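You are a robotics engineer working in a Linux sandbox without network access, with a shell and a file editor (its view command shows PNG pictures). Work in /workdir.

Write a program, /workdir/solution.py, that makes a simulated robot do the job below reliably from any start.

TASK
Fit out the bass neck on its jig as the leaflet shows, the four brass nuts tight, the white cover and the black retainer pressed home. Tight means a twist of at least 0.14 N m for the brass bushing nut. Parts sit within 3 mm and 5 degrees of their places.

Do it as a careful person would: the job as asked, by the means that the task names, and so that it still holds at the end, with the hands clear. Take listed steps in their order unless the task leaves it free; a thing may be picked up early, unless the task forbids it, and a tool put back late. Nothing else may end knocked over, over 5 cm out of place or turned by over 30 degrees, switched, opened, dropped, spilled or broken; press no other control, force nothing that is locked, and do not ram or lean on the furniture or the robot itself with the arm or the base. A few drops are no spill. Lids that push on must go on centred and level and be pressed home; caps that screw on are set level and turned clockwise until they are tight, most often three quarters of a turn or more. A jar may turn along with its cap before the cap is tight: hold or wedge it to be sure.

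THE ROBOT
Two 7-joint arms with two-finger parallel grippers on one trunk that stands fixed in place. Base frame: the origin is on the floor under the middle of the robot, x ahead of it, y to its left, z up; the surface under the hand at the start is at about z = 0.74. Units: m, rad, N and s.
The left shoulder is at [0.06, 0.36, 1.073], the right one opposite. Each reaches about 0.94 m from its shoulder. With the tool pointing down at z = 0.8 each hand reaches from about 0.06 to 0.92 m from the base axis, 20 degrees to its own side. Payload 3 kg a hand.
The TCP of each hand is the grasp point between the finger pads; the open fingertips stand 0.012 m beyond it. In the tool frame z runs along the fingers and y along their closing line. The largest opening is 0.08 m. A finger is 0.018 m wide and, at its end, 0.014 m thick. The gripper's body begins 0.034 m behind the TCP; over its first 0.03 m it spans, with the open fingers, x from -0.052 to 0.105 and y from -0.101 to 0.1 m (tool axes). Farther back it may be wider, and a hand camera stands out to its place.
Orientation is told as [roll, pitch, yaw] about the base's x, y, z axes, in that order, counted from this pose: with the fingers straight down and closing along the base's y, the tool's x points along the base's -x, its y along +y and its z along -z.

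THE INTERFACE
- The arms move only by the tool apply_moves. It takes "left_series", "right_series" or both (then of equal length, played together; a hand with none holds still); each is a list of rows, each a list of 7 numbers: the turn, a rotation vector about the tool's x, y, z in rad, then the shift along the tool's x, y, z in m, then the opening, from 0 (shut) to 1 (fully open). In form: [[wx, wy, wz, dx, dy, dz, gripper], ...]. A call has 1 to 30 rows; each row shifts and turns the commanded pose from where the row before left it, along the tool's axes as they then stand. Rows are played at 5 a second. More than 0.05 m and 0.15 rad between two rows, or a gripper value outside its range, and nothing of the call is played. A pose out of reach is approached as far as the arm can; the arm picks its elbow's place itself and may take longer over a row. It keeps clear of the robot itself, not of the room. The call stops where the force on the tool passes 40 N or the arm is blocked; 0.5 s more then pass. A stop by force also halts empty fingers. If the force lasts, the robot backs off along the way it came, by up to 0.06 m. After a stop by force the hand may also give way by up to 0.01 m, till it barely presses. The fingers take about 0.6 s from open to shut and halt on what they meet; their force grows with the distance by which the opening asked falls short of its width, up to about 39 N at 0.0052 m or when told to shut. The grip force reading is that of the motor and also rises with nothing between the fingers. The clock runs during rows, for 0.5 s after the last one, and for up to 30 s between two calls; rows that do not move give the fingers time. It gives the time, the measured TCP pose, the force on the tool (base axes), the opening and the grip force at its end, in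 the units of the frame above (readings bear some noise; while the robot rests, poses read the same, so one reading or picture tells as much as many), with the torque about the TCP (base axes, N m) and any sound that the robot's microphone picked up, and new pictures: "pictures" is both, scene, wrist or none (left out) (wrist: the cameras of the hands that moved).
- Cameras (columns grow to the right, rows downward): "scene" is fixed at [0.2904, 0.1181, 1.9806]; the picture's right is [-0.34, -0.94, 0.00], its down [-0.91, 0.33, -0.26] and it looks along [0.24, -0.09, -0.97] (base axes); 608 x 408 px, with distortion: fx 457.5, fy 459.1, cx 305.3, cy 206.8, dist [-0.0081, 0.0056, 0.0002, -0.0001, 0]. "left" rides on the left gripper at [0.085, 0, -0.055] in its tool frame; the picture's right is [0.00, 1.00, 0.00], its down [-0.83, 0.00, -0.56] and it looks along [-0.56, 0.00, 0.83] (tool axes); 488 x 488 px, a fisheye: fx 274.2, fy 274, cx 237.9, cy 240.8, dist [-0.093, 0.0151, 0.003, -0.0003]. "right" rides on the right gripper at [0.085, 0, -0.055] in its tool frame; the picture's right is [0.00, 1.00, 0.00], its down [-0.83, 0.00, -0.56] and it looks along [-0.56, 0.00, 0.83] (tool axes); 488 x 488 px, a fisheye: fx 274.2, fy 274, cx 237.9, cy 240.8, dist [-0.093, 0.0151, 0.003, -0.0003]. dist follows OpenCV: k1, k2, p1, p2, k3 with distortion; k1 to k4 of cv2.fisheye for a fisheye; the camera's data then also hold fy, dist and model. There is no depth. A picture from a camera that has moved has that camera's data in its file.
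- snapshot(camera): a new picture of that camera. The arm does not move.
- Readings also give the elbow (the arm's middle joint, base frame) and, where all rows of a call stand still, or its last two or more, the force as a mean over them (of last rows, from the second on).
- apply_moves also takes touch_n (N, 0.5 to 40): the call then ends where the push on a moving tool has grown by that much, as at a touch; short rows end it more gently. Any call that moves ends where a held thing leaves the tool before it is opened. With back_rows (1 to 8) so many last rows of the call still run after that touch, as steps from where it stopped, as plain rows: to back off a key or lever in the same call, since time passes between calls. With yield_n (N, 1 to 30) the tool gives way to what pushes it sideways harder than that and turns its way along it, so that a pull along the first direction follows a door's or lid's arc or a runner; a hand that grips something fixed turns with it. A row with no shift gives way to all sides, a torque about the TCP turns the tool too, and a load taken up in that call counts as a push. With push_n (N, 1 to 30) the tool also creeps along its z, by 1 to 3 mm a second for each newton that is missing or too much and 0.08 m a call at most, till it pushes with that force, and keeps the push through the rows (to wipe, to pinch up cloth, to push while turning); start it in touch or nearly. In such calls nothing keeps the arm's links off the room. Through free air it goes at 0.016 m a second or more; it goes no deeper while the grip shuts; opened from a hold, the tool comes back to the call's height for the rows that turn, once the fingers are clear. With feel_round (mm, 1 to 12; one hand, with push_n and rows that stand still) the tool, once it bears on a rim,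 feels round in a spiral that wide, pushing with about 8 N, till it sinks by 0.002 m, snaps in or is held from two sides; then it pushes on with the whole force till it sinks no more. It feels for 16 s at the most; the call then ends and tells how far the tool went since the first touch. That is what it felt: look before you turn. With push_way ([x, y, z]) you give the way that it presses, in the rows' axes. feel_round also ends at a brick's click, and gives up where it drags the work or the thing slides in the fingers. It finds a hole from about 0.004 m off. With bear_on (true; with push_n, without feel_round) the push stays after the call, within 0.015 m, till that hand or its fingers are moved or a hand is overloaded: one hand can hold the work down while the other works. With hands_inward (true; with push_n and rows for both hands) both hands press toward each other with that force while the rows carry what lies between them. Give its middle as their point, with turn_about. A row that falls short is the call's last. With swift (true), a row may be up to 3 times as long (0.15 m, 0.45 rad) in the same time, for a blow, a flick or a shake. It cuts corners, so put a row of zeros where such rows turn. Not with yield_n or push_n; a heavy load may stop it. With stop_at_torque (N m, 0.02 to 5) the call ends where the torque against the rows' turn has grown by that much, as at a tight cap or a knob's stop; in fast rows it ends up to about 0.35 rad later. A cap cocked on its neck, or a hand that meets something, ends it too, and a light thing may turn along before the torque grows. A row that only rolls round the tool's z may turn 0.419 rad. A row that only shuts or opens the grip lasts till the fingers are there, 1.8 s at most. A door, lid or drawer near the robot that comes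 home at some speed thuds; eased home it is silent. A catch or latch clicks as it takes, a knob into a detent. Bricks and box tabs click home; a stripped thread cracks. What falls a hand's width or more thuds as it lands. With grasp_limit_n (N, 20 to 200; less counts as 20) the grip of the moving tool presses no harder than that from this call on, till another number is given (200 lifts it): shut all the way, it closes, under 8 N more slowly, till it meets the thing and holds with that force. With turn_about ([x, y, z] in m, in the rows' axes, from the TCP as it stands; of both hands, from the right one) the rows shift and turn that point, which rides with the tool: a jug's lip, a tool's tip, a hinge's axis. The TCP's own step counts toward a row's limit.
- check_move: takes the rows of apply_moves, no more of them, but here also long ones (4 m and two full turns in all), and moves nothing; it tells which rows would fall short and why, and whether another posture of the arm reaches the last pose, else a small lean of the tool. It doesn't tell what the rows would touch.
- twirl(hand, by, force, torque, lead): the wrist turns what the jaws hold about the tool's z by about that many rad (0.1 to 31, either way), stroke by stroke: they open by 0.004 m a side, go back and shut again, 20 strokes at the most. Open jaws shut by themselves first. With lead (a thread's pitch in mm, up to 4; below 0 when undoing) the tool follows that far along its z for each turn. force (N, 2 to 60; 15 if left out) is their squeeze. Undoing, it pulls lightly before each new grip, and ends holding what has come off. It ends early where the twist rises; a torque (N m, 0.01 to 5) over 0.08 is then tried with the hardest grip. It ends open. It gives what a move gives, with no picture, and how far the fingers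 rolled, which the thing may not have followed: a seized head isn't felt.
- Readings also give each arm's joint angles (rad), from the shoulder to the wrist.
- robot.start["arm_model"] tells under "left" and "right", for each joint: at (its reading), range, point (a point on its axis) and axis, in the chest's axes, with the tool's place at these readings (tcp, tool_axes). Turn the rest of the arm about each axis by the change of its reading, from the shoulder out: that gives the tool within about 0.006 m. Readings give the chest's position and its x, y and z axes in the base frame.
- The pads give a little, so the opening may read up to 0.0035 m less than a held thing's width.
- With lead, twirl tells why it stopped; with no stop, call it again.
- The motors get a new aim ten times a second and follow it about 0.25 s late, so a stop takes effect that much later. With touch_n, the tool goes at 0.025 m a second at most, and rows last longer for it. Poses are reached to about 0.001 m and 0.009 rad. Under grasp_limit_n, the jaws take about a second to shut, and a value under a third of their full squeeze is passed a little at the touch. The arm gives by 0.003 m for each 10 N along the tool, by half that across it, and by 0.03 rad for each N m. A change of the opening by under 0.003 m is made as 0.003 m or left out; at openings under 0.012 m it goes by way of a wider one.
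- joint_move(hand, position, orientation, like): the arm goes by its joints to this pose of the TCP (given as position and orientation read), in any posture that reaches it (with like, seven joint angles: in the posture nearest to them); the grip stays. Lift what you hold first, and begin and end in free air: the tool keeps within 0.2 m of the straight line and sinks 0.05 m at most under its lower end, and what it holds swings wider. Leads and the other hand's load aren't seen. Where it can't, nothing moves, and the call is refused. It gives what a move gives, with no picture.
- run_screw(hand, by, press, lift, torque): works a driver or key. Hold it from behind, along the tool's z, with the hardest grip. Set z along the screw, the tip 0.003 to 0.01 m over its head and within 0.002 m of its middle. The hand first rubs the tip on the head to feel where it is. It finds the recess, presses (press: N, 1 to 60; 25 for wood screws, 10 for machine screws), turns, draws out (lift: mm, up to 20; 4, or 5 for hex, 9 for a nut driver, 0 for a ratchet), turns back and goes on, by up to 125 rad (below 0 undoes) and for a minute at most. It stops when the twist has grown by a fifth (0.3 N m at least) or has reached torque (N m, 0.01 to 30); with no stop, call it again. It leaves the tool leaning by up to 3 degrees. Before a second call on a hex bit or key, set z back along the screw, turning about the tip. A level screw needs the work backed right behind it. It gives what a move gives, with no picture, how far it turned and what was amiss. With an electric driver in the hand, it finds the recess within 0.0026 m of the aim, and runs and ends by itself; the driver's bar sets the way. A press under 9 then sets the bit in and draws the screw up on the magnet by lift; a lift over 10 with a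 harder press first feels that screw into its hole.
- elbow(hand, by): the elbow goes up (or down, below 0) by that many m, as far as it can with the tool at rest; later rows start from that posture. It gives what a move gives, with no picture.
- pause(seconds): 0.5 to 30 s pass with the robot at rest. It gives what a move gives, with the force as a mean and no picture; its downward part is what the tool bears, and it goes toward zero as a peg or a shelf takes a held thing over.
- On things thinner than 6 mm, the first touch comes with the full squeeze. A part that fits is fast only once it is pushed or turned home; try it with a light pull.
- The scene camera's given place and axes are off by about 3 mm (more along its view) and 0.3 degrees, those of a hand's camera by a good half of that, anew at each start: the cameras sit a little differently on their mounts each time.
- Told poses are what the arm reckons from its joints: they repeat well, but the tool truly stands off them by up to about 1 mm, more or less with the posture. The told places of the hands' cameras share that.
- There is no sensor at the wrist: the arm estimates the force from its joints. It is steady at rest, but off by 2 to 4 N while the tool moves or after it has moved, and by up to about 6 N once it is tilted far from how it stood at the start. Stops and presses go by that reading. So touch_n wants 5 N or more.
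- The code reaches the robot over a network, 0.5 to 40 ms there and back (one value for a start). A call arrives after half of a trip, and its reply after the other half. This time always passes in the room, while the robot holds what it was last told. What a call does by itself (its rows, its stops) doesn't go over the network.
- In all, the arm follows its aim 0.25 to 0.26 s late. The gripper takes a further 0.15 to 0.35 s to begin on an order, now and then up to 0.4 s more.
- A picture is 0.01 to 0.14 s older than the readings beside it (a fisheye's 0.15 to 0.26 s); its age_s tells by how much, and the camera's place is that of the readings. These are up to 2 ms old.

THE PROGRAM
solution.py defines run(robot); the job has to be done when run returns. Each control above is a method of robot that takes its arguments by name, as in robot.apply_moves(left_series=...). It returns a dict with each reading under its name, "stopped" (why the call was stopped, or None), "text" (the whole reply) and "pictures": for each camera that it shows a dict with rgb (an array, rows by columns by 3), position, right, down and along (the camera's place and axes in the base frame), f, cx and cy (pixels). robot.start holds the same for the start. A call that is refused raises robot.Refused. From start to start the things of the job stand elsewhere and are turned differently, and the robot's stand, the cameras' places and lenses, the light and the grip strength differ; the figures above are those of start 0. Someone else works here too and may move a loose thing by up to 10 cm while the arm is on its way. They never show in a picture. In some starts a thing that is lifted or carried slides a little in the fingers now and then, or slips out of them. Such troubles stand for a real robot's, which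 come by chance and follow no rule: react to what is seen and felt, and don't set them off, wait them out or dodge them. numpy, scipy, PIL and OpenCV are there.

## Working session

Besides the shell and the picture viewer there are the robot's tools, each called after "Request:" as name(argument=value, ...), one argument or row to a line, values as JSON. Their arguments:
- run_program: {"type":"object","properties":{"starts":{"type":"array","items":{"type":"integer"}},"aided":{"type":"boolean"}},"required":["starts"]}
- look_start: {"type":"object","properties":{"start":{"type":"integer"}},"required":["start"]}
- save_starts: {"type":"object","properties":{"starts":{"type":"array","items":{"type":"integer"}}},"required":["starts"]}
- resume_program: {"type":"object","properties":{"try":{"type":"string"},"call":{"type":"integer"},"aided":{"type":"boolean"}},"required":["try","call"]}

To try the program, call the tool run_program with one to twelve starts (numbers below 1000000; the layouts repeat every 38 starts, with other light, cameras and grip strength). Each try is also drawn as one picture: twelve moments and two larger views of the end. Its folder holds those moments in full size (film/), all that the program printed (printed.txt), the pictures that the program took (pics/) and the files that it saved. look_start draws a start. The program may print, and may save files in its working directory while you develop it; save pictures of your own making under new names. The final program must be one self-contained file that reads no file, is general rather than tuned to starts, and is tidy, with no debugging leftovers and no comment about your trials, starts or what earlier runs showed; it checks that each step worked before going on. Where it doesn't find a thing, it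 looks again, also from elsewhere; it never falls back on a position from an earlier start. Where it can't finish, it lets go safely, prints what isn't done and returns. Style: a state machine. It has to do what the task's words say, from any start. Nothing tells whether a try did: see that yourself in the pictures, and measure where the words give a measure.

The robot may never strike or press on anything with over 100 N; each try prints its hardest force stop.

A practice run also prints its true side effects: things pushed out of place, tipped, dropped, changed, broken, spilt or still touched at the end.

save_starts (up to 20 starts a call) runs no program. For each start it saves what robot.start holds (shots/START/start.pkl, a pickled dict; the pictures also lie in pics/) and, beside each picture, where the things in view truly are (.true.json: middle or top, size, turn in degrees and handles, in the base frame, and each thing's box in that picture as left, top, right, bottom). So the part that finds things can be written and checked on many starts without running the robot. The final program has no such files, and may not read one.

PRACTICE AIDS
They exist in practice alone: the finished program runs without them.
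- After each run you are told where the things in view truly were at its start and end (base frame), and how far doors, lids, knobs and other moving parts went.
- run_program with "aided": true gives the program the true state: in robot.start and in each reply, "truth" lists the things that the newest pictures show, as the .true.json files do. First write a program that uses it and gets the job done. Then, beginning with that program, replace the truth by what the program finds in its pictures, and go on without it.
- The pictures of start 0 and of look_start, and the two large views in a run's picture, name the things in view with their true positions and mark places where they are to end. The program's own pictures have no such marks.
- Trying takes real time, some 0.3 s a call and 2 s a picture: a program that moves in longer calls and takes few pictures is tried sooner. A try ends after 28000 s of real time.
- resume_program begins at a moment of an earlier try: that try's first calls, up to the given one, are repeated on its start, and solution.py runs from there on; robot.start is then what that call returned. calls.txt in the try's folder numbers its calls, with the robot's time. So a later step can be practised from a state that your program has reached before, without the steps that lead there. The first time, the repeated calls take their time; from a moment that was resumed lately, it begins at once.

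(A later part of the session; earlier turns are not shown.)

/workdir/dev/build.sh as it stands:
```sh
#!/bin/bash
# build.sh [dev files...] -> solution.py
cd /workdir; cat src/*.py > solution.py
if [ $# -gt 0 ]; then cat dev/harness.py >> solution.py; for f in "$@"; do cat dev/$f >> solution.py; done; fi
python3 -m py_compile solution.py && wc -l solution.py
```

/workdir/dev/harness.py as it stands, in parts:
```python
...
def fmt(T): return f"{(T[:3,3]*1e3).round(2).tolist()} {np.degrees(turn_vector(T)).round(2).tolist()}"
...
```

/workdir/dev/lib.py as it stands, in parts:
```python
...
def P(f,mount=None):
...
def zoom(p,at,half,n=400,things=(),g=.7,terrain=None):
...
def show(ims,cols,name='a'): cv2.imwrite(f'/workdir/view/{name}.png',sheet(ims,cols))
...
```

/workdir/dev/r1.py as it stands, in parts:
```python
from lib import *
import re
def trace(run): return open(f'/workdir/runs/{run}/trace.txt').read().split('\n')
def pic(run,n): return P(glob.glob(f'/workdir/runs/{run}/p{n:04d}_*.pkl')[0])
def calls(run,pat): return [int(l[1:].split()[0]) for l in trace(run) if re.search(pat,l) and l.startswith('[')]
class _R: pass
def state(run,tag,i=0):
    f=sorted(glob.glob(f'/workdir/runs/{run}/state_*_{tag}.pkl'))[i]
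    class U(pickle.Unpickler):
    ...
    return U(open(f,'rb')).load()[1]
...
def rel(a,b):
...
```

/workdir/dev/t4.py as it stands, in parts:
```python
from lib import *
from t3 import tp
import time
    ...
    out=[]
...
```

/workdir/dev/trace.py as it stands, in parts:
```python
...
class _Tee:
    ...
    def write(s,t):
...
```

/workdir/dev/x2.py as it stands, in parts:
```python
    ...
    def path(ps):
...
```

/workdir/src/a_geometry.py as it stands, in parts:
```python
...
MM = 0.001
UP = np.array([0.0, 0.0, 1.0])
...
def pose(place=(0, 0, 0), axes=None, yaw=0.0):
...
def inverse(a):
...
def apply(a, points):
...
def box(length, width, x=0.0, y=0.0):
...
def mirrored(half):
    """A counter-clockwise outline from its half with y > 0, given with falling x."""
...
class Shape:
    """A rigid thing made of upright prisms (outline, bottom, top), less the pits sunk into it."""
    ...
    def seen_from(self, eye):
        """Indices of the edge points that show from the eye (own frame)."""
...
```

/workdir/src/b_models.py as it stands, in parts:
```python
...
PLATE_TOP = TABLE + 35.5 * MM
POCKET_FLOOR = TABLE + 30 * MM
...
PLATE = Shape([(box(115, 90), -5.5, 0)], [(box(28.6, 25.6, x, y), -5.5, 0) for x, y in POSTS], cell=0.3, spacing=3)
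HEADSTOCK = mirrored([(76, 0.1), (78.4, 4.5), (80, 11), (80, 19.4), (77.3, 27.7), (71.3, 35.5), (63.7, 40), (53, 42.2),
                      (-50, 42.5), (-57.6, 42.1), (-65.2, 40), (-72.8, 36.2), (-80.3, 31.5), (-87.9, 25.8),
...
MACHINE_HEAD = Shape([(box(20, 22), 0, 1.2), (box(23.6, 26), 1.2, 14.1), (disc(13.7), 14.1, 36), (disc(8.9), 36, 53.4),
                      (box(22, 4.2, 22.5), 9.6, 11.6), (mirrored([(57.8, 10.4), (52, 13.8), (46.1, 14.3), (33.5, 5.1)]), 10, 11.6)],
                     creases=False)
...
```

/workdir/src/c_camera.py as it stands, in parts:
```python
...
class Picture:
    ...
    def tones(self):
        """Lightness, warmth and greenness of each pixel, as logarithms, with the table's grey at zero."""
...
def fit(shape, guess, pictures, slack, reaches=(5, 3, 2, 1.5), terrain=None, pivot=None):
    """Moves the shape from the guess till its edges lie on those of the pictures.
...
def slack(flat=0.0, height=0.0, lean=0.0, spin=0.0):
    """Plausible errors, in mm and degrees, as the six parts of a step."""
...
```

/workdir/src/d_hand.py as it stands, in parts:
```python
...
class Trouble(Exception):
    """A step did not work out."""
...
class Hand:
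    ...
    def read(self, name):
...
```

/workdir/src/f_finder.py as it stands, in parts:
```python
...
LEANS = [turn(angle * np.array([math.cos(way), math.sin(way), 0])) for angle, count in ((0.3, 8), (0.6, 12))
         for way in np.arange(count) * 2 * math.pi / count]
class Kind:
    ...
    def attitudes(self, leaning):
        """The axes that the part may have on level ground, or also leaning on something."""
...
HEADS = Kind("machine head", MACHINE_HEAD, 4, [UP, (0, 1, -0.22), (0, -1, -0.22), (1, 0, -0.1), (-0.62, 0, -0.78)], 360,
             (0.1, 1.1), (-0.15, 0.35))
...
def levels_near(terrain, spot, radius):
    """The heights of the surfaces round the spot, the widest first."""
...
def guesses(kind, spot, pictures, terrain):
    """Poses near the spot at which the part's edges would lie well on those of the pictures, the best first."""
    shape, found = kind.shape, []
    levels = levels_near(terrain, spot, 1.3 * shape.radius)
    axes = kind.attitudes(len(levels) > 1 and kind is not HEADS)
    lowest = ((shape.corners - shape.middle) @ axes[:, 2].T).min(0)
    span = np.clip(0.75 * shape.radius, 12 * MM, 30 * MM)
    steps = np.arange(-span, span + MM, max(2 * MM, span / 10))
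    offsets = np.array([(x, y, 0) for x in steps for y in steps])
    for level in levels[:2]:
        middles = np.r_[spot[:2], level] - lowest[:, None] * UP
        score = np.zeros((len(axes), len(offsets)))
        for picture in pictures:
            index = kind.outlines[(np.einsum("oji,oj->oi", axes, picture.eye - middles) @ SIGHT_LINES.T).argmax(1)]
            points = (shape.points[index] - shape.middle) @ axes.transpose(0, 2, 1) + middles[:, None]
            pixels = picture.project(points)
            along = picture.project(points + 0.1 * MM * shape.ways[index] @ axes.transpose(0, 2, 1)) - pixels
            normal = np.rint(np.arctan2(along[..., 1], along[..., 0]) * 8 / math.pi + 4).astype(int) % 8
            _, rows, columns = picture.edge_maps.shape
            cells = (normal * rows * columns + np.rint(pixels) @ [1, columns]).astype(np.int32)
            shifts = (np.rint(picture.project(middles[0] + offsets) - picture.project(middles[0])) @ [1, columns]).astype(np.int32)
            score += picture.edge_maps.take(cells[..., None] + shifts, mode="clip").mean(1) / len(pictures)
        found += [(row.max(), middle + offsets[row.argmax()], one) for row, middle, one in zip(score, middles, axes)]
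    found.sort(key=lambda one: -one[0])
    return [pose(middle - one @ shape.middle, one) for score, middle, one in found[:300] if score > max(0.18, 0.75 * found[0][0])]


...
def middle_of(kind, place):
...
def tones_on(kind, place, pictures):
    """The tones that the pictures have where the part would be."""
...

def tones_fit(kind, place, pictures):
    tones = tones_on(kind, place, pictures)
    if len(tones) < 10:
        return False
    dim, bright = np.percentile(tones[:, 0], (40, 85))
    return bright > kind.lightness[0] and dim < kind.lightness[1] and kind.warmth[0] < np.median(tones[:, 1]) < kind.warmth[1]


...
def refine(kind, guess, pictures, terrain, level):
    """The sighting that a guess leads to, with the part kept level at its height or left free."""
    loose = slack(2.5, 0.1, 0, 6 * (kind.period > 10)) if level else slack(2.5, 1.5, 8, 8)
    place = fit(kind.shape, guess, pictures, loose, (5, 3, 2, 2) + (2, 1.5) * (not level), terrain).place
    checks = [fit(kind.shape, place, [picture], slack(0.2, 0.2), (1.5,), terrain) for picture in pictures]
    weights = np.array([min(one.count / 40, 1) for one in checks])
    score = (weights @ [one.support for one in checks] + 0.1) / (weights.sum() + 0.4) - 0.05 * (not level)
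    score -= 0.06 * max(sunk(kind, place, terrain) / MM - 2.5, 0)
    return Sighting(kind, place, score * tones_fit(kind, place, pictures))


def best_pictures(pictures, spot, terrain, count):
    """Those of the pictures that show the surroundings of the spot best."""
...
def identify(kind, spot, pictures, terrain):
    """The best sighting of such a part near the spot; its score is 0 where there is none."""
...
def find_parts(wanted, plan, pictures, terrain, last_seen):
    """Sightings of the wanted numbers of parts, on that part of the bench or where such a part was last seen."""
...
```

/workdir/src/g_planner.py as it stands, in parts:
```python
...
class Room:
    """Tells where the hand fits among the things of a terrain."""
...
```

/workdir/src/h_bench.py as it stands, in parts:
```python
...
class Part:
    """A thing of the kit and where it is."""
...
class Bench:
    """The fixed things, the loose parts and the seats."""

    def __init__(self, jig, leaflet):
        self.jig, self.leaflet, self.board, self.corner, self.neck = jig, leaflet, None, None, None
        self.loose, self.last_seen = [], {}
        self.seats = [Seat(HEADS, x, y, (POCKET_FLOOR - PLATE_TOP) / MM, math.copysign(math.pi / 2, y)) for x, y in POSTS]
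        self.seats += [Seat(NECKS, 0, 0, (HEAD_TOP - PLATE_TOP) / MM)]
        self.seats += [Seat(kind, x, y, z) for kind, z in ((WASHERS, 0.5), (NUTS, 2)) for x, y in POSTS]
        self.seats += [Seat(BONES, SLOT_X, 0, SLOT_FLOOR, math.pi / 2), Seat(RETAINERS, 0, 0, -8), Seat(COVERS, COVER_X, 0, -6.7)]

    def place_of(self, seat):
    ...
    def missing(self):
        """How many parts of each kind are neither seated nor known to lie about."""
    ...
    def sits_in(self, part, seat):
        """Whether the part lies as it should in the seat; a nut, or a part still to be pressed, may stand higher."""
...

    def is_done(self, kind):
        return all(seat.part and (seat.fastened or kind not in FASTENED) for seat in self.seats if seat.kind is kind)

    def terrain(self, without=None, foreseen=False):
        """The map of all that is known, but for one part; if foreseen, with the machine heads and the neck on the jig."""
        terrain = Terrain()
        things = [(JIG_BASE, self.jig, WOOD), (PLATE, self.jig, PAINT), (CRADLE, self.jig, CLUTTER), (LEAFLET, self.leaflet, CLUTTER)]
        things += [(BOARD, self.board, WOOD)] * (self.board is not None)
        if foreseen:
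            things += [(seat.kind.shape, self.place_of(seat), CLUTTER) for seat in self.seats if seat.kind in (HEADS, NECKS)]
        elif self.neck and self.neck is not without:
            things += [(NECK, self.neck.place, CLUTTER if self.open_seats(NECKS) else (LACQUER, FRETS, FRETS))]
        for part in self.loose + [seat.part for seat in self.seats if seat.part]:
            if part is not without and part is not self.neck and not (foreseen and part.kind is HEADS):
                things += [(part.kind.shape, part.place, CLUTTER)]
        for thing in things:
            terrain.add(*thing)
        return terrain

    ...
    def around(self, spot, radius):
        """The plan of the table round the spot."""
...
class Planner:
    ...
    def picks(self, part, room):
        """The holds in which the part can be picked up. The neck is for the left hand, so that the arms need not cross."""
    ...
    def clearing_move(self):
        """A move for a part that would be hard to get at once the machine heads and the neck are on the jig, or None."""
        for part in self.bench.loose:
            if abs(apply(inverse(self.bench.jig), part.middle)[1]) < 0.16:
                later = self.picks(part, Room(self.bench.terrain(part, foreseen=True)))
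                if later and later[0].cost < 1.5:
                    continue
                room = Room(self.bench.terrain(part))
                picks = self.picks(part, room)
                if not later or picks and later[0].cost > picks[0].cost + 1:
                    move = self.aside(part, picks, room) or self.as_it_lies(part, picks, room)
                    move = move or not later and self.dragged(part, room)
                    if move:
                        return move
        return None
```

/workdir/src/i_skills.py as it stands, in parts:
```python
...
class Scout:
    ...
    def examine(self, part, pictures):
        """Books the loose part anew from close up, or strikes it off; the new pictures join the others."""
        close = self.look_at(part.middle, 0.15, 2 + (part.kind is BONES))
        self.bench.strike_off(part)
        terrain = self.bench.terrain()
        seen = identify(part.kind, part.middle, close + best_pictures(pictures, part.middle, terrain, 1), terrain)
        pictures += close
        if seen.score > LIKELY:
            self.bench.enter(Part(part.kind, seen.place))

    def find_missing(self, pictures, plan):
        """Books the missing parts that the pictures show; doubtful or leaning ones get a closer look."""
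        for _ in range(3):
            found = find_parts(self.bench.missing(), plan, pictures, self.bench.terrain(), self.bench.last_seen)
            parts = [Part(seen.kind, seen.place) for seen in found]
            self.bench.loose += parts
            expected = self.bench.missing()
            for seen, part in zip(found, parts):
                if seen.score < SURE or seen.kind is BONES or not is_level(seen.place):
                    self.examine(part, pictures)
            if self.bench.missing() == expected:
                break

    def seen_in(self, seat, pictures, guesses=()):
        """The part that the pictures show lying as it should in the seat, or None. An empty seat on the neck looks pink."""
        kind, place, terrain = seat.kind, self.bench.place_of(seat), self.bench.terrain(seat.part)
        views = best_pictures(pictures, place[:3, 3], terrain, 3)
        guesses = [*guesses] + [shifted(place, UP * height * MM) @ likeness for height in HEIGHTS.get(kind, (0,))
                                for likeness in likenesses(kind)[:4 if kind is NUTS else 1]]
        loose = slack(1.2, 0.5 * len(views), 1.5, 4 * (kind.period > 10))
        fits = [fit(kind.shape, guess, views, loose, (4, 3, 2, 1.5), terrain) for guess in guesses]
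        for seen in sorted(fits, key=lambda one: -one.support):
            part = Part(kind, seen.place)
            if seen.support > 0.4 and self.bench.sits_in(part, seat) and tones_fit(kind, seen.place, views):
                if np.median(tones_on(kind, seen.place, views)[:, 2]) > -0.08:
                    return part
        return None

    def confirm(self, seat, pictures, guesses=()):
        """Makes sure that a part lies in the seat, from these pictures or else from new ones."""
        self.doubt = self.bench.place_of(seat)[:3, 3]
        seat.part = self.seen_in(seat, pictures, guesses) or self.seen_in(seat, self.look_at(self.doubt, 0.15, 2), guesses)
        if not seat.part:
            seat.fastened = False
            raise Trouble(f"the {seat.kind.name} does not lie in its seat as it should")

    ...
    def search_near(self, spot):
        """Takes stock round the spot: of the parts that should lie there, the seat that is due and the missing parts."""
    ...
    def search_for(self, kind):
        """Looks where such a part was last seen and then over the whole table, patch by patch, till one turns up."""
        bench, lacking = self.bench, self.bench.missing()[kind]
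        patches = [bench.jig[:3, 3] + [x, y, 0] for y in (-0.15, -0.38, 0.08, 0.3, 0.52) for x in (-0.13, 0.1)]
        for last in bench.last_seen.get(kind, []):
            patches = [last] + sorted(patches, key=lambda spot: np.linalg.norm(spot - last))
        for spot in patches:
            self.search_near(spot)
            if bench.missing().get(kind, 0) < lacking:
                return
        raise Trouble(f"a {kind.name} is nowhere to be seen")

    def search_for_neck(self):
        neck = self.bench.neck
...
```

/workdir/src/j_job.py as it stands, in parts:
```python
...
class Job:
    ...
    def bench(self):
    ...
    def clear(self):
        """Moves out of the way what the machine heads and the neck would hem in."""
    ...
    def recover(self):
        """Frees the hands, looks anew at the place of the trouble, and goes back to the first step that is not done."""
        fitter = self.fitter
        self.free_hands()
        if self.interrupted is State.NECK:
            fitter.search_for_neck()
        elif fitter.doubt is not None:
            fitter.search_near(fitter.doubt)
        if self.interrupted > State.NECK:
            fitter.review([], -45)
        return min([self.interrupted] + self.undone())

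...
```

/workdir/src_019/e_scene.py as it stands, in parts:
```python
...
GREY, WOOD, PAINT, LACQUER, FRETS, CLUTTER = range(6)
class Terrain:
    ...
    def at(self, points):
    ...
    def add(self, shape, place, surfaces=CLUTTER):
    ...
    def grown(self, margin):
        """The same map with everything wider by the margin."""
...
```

```bash
cd /workdir && python3 - <<'E'
p='src/b_models.py'; s=open(p).read()
s=s.replace("""HEADSTOCK = mirrored(""","""PLATE_RIBS = Shape([(box(115, 90), -6, -5.5)] + [(box(115, width, 0, y), -5.5, 0) for y, width in ((0, 22), (41, 8), (-41, 8))]
                   + [(box(length, 90, x), -5.5, 0) for x, length in ((0, 36), (52.2, 10.6), (-52.2, 10.6))], cell=2, spacing=50)
HEADSTOCK = mirrored(""",1)
open(p,'w').write(s)
p='src/h_bench.py'; s=open(p).read()
s=s.replace("(PLATE, self.jig, PAINT)","(PLATE_RIBS, self.jig, PAINT)")
open(p,'w').write(s)
p='src/f_finder.py'; s=open(p).read()
s=s.replace("""    axes = kind.attitudes(len(levels) > 1 and kind is not HEADS)
""","""    in_pocket = kind is HEADS and np.isclose(levels_near(terrain, spot, 15 * MM), POCKET_FLOOR).any()
    levels = [POCKET_FLOOR, PLATE_TOP] if in_pocket else levels
    axes = kind.attitudes(in_pocket if kind is HEADS else len(levels) > 1)
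""")
open(p,'w').write(s)
E
cd dev; cat > c4.py <<'E'
from r1 import *
import time
run='020_start20'
st=state(run,'RECOVER',0); b=st.bench
for ns in ((211,213,215),(218,220,222),(224,226,228),(242,244,246)):
    V=[P(f) for f in sorted(glob.glob(f'/workdir/runs/{run}/p*.pkl')) if ns[0]-1<=int(os.path.basename(f)[1:5])<=ns[-1]]
    t=time.time(); T=b.terrain()
    for spot in (np.array([.64,-.108,.77]),np.array([.625,-.108,.77])):
        s=identify(HEADS,spot,V,T); print(len(V),s.score,s.place is not None and (fmt(s.place),middle_of(HEADS,s.place).round(4)),round(time.time()-t,1))
    f=find_parts(b.missing(),b.around(np.array([.64,-.108,.76]),.16),V,T,{})
    print([(x.score,fmt(x.place)) for x in f],round(time.time()-t,1))
print([ (t['centre'],t['tilt']) for t in V[0].truth if t['name']=='machine head'])
show([zoom(v,[.635,-.108,.79],.06,450,[(MACHINE_HEAD,s.place)] if s.place is not None else []) for v in V],3)
E
python3 c4.py
```

```text
3 0.47733559571182654 ('[636.58, -107.61, 772.41] [22.96, -0.64, 178.37]', array([ 0.6211, -0.1078,  0.8041])) 1.3
3 0.4773355957118299 ('[636.58, -107.61, 772.41] [22.96, -0.64, 178.37]', array([ 0.6211, -0.1078,  0.8041])) 1.7
[] 8.2
3 0.5486100646037326 ('[636.32, -108.1, 772.23] [23.74, 1.19, 178.13]', array([ 0.6211, -0.1076,  0.804 ])) 1.0
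3 0.5486100646037335 ('[636.32, -108.1, 772.23] [23.74, 1.19, 178.13]', array([ 0.6211, -0.1076,  0.804 ])) 1.4
[] 7.5
3 0.6087259541345084 ('[636.5, -107.81, 772.64] [-22.93, 1.13, -178.52]', array([ 0.621 , -0.1082,  0.8043])) 1.0
3 0.6079712412390953 ('[636.48, -107.86, 772.64] [22.97, -0.97, 178.5]', array([ 0.621 , -0.1082,  0.8043])) 1.3
[(np.float64(0.626670758958077), '[739.19, -141.29, 740.0] [-0.0, -0.0, 3.78]')] 3.9
3 0.49289260012304875 ('[636.56, -107.73, 772.45] [22.85, 0.28, 178.5]', array([ 0.621 , -0.1076,  0.8041])) 1.0
3 0.492892600123041 ('[636.56, -107.73, 772.45] [22.85, 0.28, 178.5]', array([ 0.621 , -0.1076,  0.8041])) 1.4
[(np.float64(0.4304508041283171), '[637.14, -109.44, 773.63] [-20.01, -13.03, -178.07]')] 7.8
[([0.618, -0.045, 0.797], 0), ([0.712, -0.045, 0.797], 0), ([0.712, -0.11, 0.797], 0), ([0.623, -0.109, 0.805], 14)]
```

```bash
cd /workdir/dev; cat > c5.py <<'E'
from r1 import *
run='020_start20'
st=state(run,'RECOVER',0); b=st.bench
V=[P(f) for f in sorted(glob.glob(f'/workdir/runs/{run}/p*.pkl')) if 223<=int(os.path.basename(f)[1:5])<=228]
T=b.terrain()
f=find_parts(b.missing(),b.around(np.array([.64,-.108,.76]),.16),V,T,{})
s=f[0]; W=best_pictures(V,middle_of(HEADS,s.place),T,4); print(len(W),[fit(MACHINE_HEAD,s.place,[v],slack(.2,.2),(1.5,),T)[1:3] for v in W])
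show([zoom(v,middle_of(HEADS,s.place),.08,420,[(MACHINE_HEAD,s.place)],terrain=T) for v in V],3)
E
python3 c5.py
```

```text
1 [(0.1607525211644459, 119)]
```

View /workdir/view/a.png

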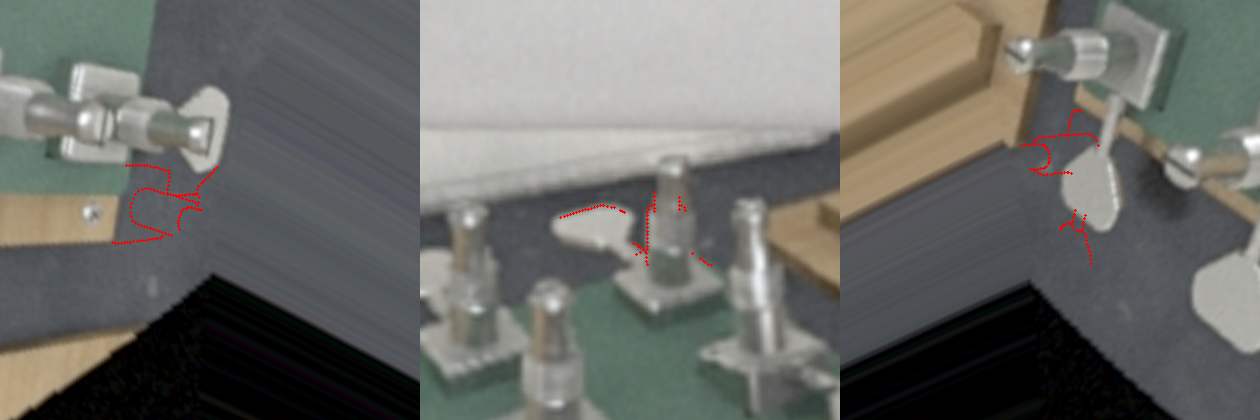

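```bash
cd /workdir && python3 - <<'E'
p='src/f_finder.py'; s=open(p).read()
s=s.replace("""    weights = np.array([min(one.count / 40, 1) for one in checks])
""","""    whole = [len(kind.shape.seen_from(apply(inverse(place), picture.eye))) for picture in pictures]
    weights = np.minimum([one.count for one in checks] / np.maximum(0.7 * np.array(whole), 40), 1)
""")
open(p,'w').write(s)
p='src/i_skills.py'; s=open(p).read()
s=s.replace("""        for seen in sorted(fits, key=lambda one: -one.support):
            part = Part(kind, seen.place)
            if seen.support > 0.4 and self.bench.sits_in""","""        for seen in sorted(fits, key=lambda one: -one.support):
            part = Part(kind, seen.place)
            if seen.support > 0.4 + 0.08 * (kind is HEADS) and self.bench.sits_in""")
s=s.replace("""        if not seat.part:
            seat.fastened = False
""","""        if not seat.part:
            seat.fastened, self.bench.last_seen[seat.kind] = False, [middle_of(seat.kind, self.bench.place_of(seat))]
""")
open(p,'w').write(s)
p='src/h_bench.py'; s=open(p).read()
s=s.replace("""                later = self.picks(part, Room(self.bench.terrain(part, foreseen=True)))
                if later and later[0].cost < 1.5:
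                    continue
                room = Room(self.bench.terrain(part))
""","""                room, future = Room(self.bench.terrain(part)), Room(self.bench.terrain(part, foreseen=True))
                points = apply(part.place, part.kind.shape.points)
                overhung = future.grown(4).at(points) > np.maximum(room.grown(4).at(points), points[:, 2])
                later = [] if overhung.any() else self.picks(part, future)
                if later and later[0].cost < 1.5:
                    continue
""")
open(p,'w').write(s)
E
cat dev/t5.py; cat dev/p1.py
```

```text
from t4 import *
import lib
def work(s):
    V,G,T,te,c=scene(s); S=V[1:12]; t0=time.time()
    plan=Plan(c+.008,G[:2,3]+[.33,.25],1.5*MM)
    F=find_parts({K:K.count for K in KINDS},plan,S,te,{}); out=f'== {s} {time.time()-t0:.0f}s'; ims=[]; pickle.dump([(f.kind.name,f.place) for f in F],open(f'parts{s}.pkl','wb'))
    for K in KINDS:
        out+=f'\n {K.name[:5]}'
        for f in F:
            if f is None: out+=' |'; continue
            if f.kind is not K: continue
            m=middle_of(K,f.place); j=int(np.argmin([np.linalg.norm(m-t['centre']) for t in T])); d=np.linalg.norm(m-T[j]['centre'])
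            ok=KN[T[j]['name'][:4]] is K and d<.005; dt=abs(math.degrees(tilt_of(f.place))-T[j]['tilt'])
            out+=f" {f.score:.2f}"+('' if is_level(f.place) else '~')+('' if ok else f"X{T[j]['name'][:2]}{d*1e3:.0f}")+(f'(tilt {dt:.0f})' if ok and dt>3 else '')
            if ok and K in(BONES,COVERS,RETAINERS): g=identify(K,m,V[12:],te); out+=f"[{g.score:.2f} {abs(math.degrees(tilt_of(g.place))-T[j]['tilt']):.0f}]" if g.score else '[none]'
            if K is BONES: out+=f' groove {groove_depth(f.place,best_pictures(S,m,te,4)):.2f}'
            if not ok and f.score>.42: ims.append(zoom((best_pictures(S,m,te,1)+nearest(S,m,1))[0],m,.04,200,[(K.shape,f.place)]))
    return out.replace('\n',';'),ims
if __name__=='__main__':
    import multiprocessing as mp
    cv2.setNumThreads(1); ims=[]
    with mp.Pool(2) as p:
        for r,i in p.imap(work,[int(a) for a in sys.argv[1:]] or STARTS): print(r,flush=True); ims+=i
    if ims: show(ims[:42],7)
"""plans the whole job offline from the found poses of the data starts"""
from lib import *
import time
class FakeRobot:
    start={f'{s}_{k}':v for s,y in(('left',.5),('right',-.5)) for k,v in (('position',[.45,y,1.05]),('orientation',[0,0,0]),('width',.08),('joint angles',[0]*7))}
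KN={k.name:k for k in KINDS}
def bench_of(s):
    G,m=pickle.load(open(f'/workdir/dev/cal{s}.pkl','rb')); N,B,Lf,tb=pickle.load(open(f'/workdir/dev/st{s}.pkl','rb'))
    b=Bench(G,Lf); b.board=B; b.corner=tb[0]; b.neck=Part(NECKS,N)
    b.loose=[Part(KN[n],p) for n,p in pickle.load(open(f'/workdir/dev/parts{s}.pkl','rb'))]
    return b
def lean(T): return round(math.degrees(math.acos(np.clip(-T[2,2],-1,1))))
def tell(m):
    if isinstance(m,Drag): return f"DRAG {m.part.kind.name} {m.hand.side} {m.cost:.1f} lean {lean(m.tool)} by {(m.shift*1e3).round()}"
    a=m.pick.place@m.pick.grip.tool; b=m.put.place@m.put.grip.tool
    return f"{m.part.kind.name[:4]}{'' if m.seat else '>spot'} {m.pick.hand.side[0]}{'>'+m.put.hand.side[0] if m.put.hand is not m.pick.hand else ''} {m.cost:.1f}"+(f"[{lean(a)},{lean(b)},w{m.pick.grip.width*1e3:.0f},p{m.pick.grip.penalty:.1f}]" if lean(a)+lean(b)>1 or m.pick.grip.penalty else '')
def simulate(b):
    rig=Rig(FakeRobot); P=Planner(rig.hands,b); out=[]
    def do(m):
        out.append(tell(m)); p=m.part
        if isinstance(m,Drag): p.place=shifted(p.place,m.shift)
        elif m.seat:
            p.place=shifted(m.put.place,-UP*SEATING[p.kind].release*MM); m.seat.part=p
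            if p in b.loose: b.loose.remove(p)
        else:
            T=m.put.place; up=max(p.kind.rests,key=lambda up:up@T[2,:3]); ax=turn_onto(T[:3,:3]@up,UP)@T[:3,:3]
            p.place=pose([*T[:2,3],TABLE-(p.kind.shape.corners@ax[2]).min()],ax)
    for _ in range(6):
        m=P.clearing_move()
        if not m: break
        do(m)
    out.append('|')
    for K in (HEADS,NECKS,WASHERS,NUTS,BONES,RETAINERS,COVERS):
        for _ in range(8):
            if not b.open_seats(K): break
            m=P.next_move([b.neck] if K is NECKS else b.lying(K),b.open_seats(K)[0])
            if not m: out.append(f'**NO PLAN {K.name}**'); break
            do(m)
    return out
def work(s):
    t0=time.time(); o=simulate(bench_of(s)); return f'== {s} {time.time()-t0:.0f}s '+'; '.join(o)
if __name__=='__main__':
    import multiprocessing as mp
    cv2.setNumThreads(1)
    t0=time.time(); print({k.name:len(grips_of(k)) for k in PINCHES},time.time()-t0)
    with mp.Pool(2) as p:
        for r in p.imap(work,[int(a) for a in sys.argv[1:]] or STARTS): print(r,flush=True)
```

```bash
cd /workdir && python3 - <<'E'
p='src/f_finder.py'; s=open(p).read()
s=s.replace("""    dim, bright = np.percentile(tones[:, 0], (40, 85))
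    return bright > kind.lightness[0] and dim < kind.lightness[1] and kind.warmth[0] < np.median(tones[:, 1]) < kind.warmth[1]
""","""    (dim, bright), (_, warmth, greenness) = np.percentile(tones[:, 0], (40, 85)), np.median(tones, 0)
    return bright > kind.lightness[0] and dim < kind.lightness[1] and kind.warmth[0] < warmth < kind.warmth[1] and greenness > -0.08
""")
s=s.replace('''def tones_fit(kind, place, pictures):
''','''def tones_fit(kind, place, pictures):
    """Whether the part's own tones show at that place. No part is pink like the headstock."""
''')
open(p,'w').write(s)
p='src/i_skills.py'; s=open(p).read()
s=s.replace("""                if np.median(tones_on(kind, seen.place, views)[:, 2]) > -0.08:
                    return part
""","""                return part
""").replace("in the seat, or None. An empty seat on the neck looks pink.","in the seat, or None.")
open(p,'w').write(s)
E
cd dev; time python3 t5.py
```

```text
== 2 24s; machi 0.67 0.66 0.66 0.62; cover 0.78[0.73 0]; bone  0.71[0.77 0] groove 0.12; brass 0.72 0.69 0.73 0.67~; washe 0.69 0.65 0.70 0.66; retai 0.56[0.46 0]
== 9 30s; machi 0.74 0.66 0.71 0.61; cover 0.80[0.72 0]; bone  0.76~[0.76 0] groove 0.43; brass 0.79 0.82 0.76 0.77; washe 0.73 0.73 0.74 0.76; retai 0.64[0.57 0]
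== 10 25s; machi 0.62 0.72 0.69 0.68; cover 0.76[0.68 0]; bone  0.86[0.82 0] groove 0.29; brass 0.76 0.72 0.74 0.75; washe 0.66 0.67 0.71 0.69; retai 0.53[0.55 0]
== 12 23s; machi 0.66 0.66 0.63 0.64; cover 0.72[0.75 0]; bone  0.79[0.80 0] groove 0.18; brass 0.66 0.68 0.68 0.65; washe 0.67 0.65 0.67 0.68; retai 0.56~[0.52 2]
== 15 25s; machi 0.70 0.67 0.66 0.69; cover 0.69~[0.68 0]; bone  0.81[0.79 0] groove 0.18; brass 0.75 0.71 0.74 0.76; washe 0.72 0.67 0.74 0.71; retai 0.59[0.53 0]
== 18 33s; machi 0.63 0.61 0.60 0.56; cover 0.68[0.68 0]; bone  0.63~[0.64 1] groove 0.10; brass 0.63 0.61 0.57 0.51; washe 0.66 0.61 0.60~(tilt 6) 0.58; retai 0.64[0.66 0]
== 19 34s; machi 0.68 0.63 0.67 0.59; cover 0.63[0.65 0]; bone  0.64[0.75 0] groove 0.12; brass 0.70 0.59 0.59 0.56; washe 0.63 0.64 0.69 0.58~(tilt 5); retai 0.50[0.52 0]
== 20 34s; machi 0.69 0.64 0.62 0.60; cover 0.74[0.75 0]; bone  0.78[0.79 0] groove 0.16; brass 0.72 0.73 0.69 0.69; washe 0.68 0.65 0.72 0.65; retai 0.55~[0.52 2]
== 21 27s; machi 0.68 0.64 0.67 0.71; cover 0.75[0.81 0]; bone  0.83[0.78 0] groove 0.28; brass 0.76 0.71 0.78 0.73; washe 0.68 0.68 0.73 0.69~(tilt 3); retai 0.65[0.65 0]
== 24 26s; machi 0.65 0.70 0.65 0.63; cover 0.76[0.73 0]; bone  0.77[0.77 0] groove 0.28; brass 0.74 0.68 0.67 0.66; washe 0.66 0.66 0.69 0.67; retai 0.64[0.67 0]
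== 25 37s; machi 0.63 0.64 0.62 0.54; cover 0.73~[0.66 1]; bone  0.72[0.75 0] groove 0.12; brass 0.61 0.61 0.60 0.59; washe 0.62 0.68 0.65 0.62; retai 0.57[0.58 0]
== 32 27s; machi 0.68 0.67 0.71 0.70; cover 0.75[0.76 0]; bone  0.74[0.80 0] groove 0.18; brass 0.74 0.69~ 0.74 0.77; washe 0.72 0.68 0.76 0.69; retai 0.57[0.59 0]
real	3m4.282s
user	5m38.187s
sys	0m24.297s
```

```bash
cd /workdir && python3 - <<'E'
p='src/i_skills.py'; s=open(p).read()
s=s.replace("""        for seen in sorted(fits, key=lambda one: -one.support):
            part = Part(kind, seen.place)
            if seen.support > 0.4 + 0.08 * (kind is HEADS) and self.bench.sits_in(part, seat) and tones_fit(kind, seen.place, views):
""","""        askew = [pose(place[:3, 3] + UP * 2.5 * MM, lean @ place[:3, :3]) for lean in LEANS[:8] if kind is HEADS]
        fits += [fit(kind.shape, guess, views, slack(2, 1.5, 6, 4), (5, 3, 2, 2, 1.5), terrain) for guess in askew]
        fits.sort(key=lambda one: -one.support)
        for seen in fits:
            part, least = Part(kind, seen.place), max(0.4, fits[0].support - 0.06)
            if seen.support > least and self.bench.sits_in(part, seat) and tones_fit(kind, seen.place, views):
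""")
open(p,'w').write(s)
E
cd dev; cat > c6.py <<'E'
from r1 import *
import lib
_fit=lib.fit; F=[]
def spy(*a,**k):
    r=_fit(*a,**k); F.append(r); return r
lib.fit=spy
for run,tag in (('020_start20','RECOVER'),('020_start10','NECK'),('020_start2','NECK'),('019_start4','NECK'),('019_start6','NECK')):
    st=state(run,tag,0); b=st.bench; b.last_seen={}
    L=[l for l in trace(run) if 'seen_in machine' in l][:22]
    fs=sorted(glob.glob(f'/workdir/runs/{run}/p*.pkl')); out=[]
    for l in L:
        n=int(l[1:].split()[0]); k=int(re.search(r'\d/(\d)',l).group(1))
        V=[P(f) for f in fs if int(os.path.basename(f)[1:5])<=n][-k:]
        m=re.search(r'TRUE \[([^\]]*)\]',l); c=np.array([float(x) for x in m.group(1).split(',')]) if m else np.array([.62,-.109,.8])
        seat=min(b.seats[:4],key=lambda s:np.linalg.norm(middle_of(HEADS,b.place_of(s))-c)); F.clear()
        r=st.fitter.seen_in(seat,V); ok=[b.sits_in(Part(HEADS,f.place),seat) for f in F]
        out.append(f"{k}v {'Y' if r else 'N'} {max([f.support for f,o in zip(F,ok) if o],default=0):.2f}/{max([f.support for f,o in zip(F,ok) if not o],default=0):.2f}"+('' if m and l.strip().endswith(' 0') else '*'))
    print(run,'; '.join(out))
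E
python3 c6.py
```

```text
020_start20 1v Y 0.63/0.45; 1v Y 0.62/0.42; 1v Y 0.61/0.49; 1v Y 0.56/0.44; 3v Y 0.56/0.46; 3v N 0.40/0.50*; 2v N 0.35/0.37*; 3v N 0.38/0.49*; 3v N 0.39/0.47*; 3v N 0.44/0.71*; 3v Y 0.60/0.41; 3v N 0.00/0.42*; 2v N 0.34/0.39*; 3v N 0.35/0.47*; 3v N 0.39/0.45*; 3v N 0.44/0.70*; 3v Y 0.59/0.42; 3v N 0.00/0.41*; 2v N 0.34/0.39*; 3v N 0.37/0.44*; 3v N 0.40/0.50*; 3v N 0.45/0.69*
020_start10 1v Y 0.62/0.40; 1v Y 0.60/0.45; 1v Y 0.53/0.43; 1v Y 0.58/0.43; 3v Y 0.55/0.42; 3v Y 0.62/0.40; 3v Y 0.67/0.39; 3v Y 0.62/0.40
020_start2 1v Y 0.58/0.45; 1v Y 0.55/0.40; 1v Y 0.55/0.40; 1v Y 0.57/0.39; 3v Y 0.55/0.39; 3v Y 0.59/0.40; 3v Y 0.60/0.37; 3v Y 0.60/0.36Traceback (most recent call last):
  File "/workdir/dev/c6.py", line 12, in <module>
    n=int(l[1:].split()[0]); k=int(re.search(r'\d/(\d)',l).group(1))
                                   ^^^^^^^^^^^^^^^^^^^^^^^^^^^^^
AttributeError: 'NoneType' object has no attribute 'group'
```

```bash
cd /workdir && python3 - <<'E'
p='src/h_bench.py'; s=open(p).read()
s=s.replace('''    """The fixed things, the loose parts and the seats."""
''','''    """The fixed things, the loose parts and the seats. failures holds the spots at which steps went wrong."""
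''')
s=s.replace("""        self.loose, self.last_seen = [], {}
""","""        self.loose, self.last_seen, self.failures, self.passed_over = [], {}, [], []
""")
s=s.replace('''    def is_done(self, kind):
''','''    def note_failure(self, spot):
        """A loose part at which three steps have failed may be a false sighting: the search passes over it for a while."""
        self.failures.append(spot)
        for part in list(self.loose):
            if sum(np.linalg.norm((part.middle - one)[:2]) < 8 * MM for one in self.failures) > 2:
                self.loose.remove(part)
                self.passed_over.append(part)

    def is_done(self, kind):
''')
open(p,'w').write(s)
p='src/i_skills.py'; s=open(p).read()
s=s.replace("""            found = find_parts(self.bench.missing(), plan, pictures, self.bench.terrain(), self.bench.last_seen)
""","""            terrain = self.bench.terrain()
            for part in self.bench.passed_over:
                terrain.add(part.kind.shape, part.place)
            found = find_parts(self.bench.missing(), plan, pictures, terrain, self.bench.last_seen)
""")
s=s.replace("""                return
        raise Trouble(f"a {kind.name} is nowhere to be seen")
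""","""                return
        bench.failures, bench.passed_over = [], []
        raise Trouble(f"a {kind.name} is nowhere to be seen")
""")
open(p,'w').write(s)
p='src/j_job.py'; s=open(p).read()
s=s.replace("""            fitter.search_near(fitter.doubt)
""","""            fitter.search_near(fitter.doubt)
            self.bench.note_failure(fitter.doubt)
""")
open(p,'w').write(s)
E
cd dev; time python3 p1.py | cut -c1-420
```

```text
{'neck': 666, 'machine head': 4188, 'washer': 10368, 'brass nut': 9072, 'bone nut': 4320, 'retainer': 11008, 'cover': 1728} 0.9437389373779297
== 2 6s |; mach r 0.1; mach r 0.1; mach r 0.1; mach r 0.1; neck l 0.9; wash r 0.3[0,0,w23,p0.3]; wash r 0.0; wash r 0.0; wash r 0.0; bras r 0.0; bras r 0.3[5,5,w19,p0.0]; bras r 0.4[0,0,w19,p0.3]; bras r 1.9[26,15,w19,p0.3]; bone r 0.1; reta r 0.0; cove r 0.6[0,0,w22,p0.3]
== 9 8s bras>spot r 3.0[20,20,w19,p0.6]; |; mach r 0.0; mach r 0.1; mach r 0.1; mach r 0.1; neck l 0.9; wash r 0.3[0,0,w23,p0.3]; wash r 0.0; wash r 0.0; wash r 0.0; bras r 0.0; bras r 0.0; bras r 0.0; bras r 0.0; bone r 1.5[6,10,w5,p1.0]; reta r 0.0; cove r 0.1
== 10 7s mach>spot r 0.6[10,10,w14,p0.0]; cove>spot r 0.8[0,0,w40,p0.7]; |; mach r 0.0; mach r 0.1; mach r 0.4[5,5,w14,p0.0]; mach r 0.1; neck l 0.9; wash r 0.4[0,0,w23,p0.3]; wash r 0.0; wash r 0.3; wash r 0.0; bras r 0.0; bras r 0.0; bras r 0.8[10,10,w19,p0.0]; bras r 0.0; bone l 2.2[0,0,w5,p1.0]; reta r 0.4[5,5,w19,p0.0]; cove r>l 1.1[0,0,w40,p0.7]
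== 12 6s |; mach r 0.0; mach r 0.2; mach r 0.1; mach r 0.0; neck l 0.9; wash r 0.3[0,0,w23,p0.3]; wash r 0.0; wash r 0.0; wash r 0.0; bras r 0.0; bras r 0.0; bras r 0.0; bras r 1.4[20,20,w19,p0.3]; bone r 0.1; reta r 2.4[23,40,w19,p0.6]; cove l 1.7[5,5,w22,p0.5]
== 15 7s |; mach r 0.0; mach r 0.1; mach r 0.1; mach r 0.1; neck l 0.9; wash r 0.4[0,0,w23,p0.3]; wash r 0.1; wash r 0.0; wash r 0.0; bras r 0.0; bras r 0.5[0,0,w19,p0.5]; bras r 0.0; bras r 0.3[5,5,w19,p0.0]; bone r 0.3; reta l 1.1[5,5,w19,p0.0]; cove>spot r 1.2[8,10,w40,p0.7]; cove r 0.1
== 18 8s |; mach r 0.0; mach r 0.1; mach r 0.3[5,5,w14,p0.0]; mach r 0.1; neck l 0.9; wash r 0.0; wash r 0.3[5,5,w23,p0.0]; wash r 0.3[7,5,w23,p0.0]; wash r 0.0; bras r 0.4[5,5,w19,p0.0]; bras r 0.0; bras r 0.9[5,5,w19,p0.6]; bras l 2.4[5,5,w19,p0.3]; bone r 0.7[4,15,w5,p0.0]; reta r 0.0; cove r 0.8
== 19 10s mach>spot r 0.0; DRAG cover right 1.9 lean 11 by [-160.    0.    0.]; reta>spot r 1.3[15,15,w19,p0.0]; |; mach r 0.0; mach r 0.1; mach r 0.5[5,5,w14,p0.0]; mach r 0.1; neck l 0.9; wash r 0.0; wash r 0.3[0,0,w23,p0.3]; wash r 0.4[5,5,w23,p0.0]; wash r 0.2[5,0,w23,p0.0]; bras r 0.1; bras r 0.0; bras r 0.3[5,5,w19,p0.0]; bras r 3.1[35,35,w19,p0.3]; bone r 0.7[10,10,w5,p0.0]; reta r 0.0; cove r>l 1.8[0,0,w40,p1
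== 20 18s mach>spot r 0.0; mach>spot r 0.1; DRAG cover right 0.3 lean 0 by [ 17. -17.   0.]; cove>spot r 0.1; bras>spot r 1.1[0,0,w21,p1.1]; |; mach r 0.0; mach r 0.1; mach r 0.1; mach r 0.1; neck l 0.9; wash r 0.3[0,0,w23,p0.3]; wash r 0.0; wash r 0.0; wash r 0.0; bras r 0.0; bras r 0.0; bras r 0.0; bras r 0.0; bone r 0.1; reta r>l 2.3[12,0,w19,p0.3]; cove r 0.3
== 21 10s bras>spot r 0.0; bras>spot r 1.4[10,10,w21,p0.8]; |; mach r 0.0; mach r 0.0; mach r 0.1; mach r 0.1; neck l 0.9; wash r 0.1; wash r 0.0; wash r 0.1[3,0,w23,p0.0]; wash r 1.3[5,5,w23,p0.0]; bras r 0.0; bras r 0.0; bras r 0.7[5,5,w19,p0.3]; bras r 0.0; bone r 0.4[5,5,w5,p0.0]; reta r 0.0; cove>spot r 2.4[25,25,w40,p0.3]; cove r 0.0
== 24 12s bone>spot r 1.6[10,10,w40,p0.8]; bras>spot r 3.6[25,25,w19,p0.3]; |; mach r 0.0; mach r 0.1; mach r 0.5[5,5,w14,p0.0]; mach r 0.1; neck l 0.9; wash r 0.3[0,0,w23,p0.3]; wash r 0.0; wash r 0.4[5,5,w23,p0.0]; wash r 0.0; bras r 0.0; bras r 0.3[0,0,w19,p0.3]; bras r 0.4[5,5,w19,p0.0]; bras r 0.0; bone l 0.9; reta l>r 2.1[0,0,w9,p0.6]; cove r 1.2[10,10,w22,p0.2]
== 25 7s bras>spot r 0.6[10,10,w19,p0.0]; |; mach r 0.1; mach r 0.2; mach r 0.0; mach r 0.1; neck l 0.9; wash r 0.3[0,0,w23,p0.3]; wash r 0.0; wash r 0.0; wash r 0.0; bras r 0.0; bras r 0.0; bras r 0.0; bras r 1.7[15,15,w19,p0.1]; bone r 0.1; reta r 0.0; cove>spot r 1.1[19,10,w40,p0.3]; cove r 0.1
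== 32 6s |; mach r 0.0; mach r 0.1; mach r 0.1; mach r 0.1; neck l 0.9; wash r 0.3[0,0,w23,p0.3]; wash r 0.0; wash r 0.0; wash r 0.0; bras r 0.0; bras r 0.0; bras r 0.0; bras r 2.1[17,40,w19,p0.6]; bone r 1.9[25,25,w5,p0.2]; reta l 1.7[0,0,w19,p0.6]; cove r 0.4
real	0m55.666s
user	1m42.807s
sys	0m3.899s
```

```bash
cd /workdir && dev/build.sh trace.py && python3 dev/names.py | grep -v "unused local"
```

```text
2411 solution.py
unused globals ['run']
foreign attrs ['CORNER', 'Counter', 'IntEnum', 'Refused', 'SIZE', 'T', '_replace', 'all', 'any', 'append', 'apply_moves', 'argmax', 'argmin', 'as_matrix', 'as_rotvec', 'astype', 'cholesky', 'contextmanager', 'cost', 'default_rng', 'depths', 'feel', 'filled', 'firmness', 'fitting', 'force', 'get', 'inv', 'items', 'join', 'joint_move', 'least_squares', 'lower', 'masked_array', 'max', 'mean', 'median', 'min', 'namedtuple', 'norm', 'outer', 'penalty', 'pick', 'put', 'ravel', 'release', 'remove', 'replace', 'reshape', 'round', 'score', 'seat', 'shift', 'size', 'solve', 'sort', 'spot', 'start', 'sum', 'support', 'take', 'tolist', 'transpose', 'uniform', 'values', 'x', 'yaws']
unused defs ['run']
long lines 17
```

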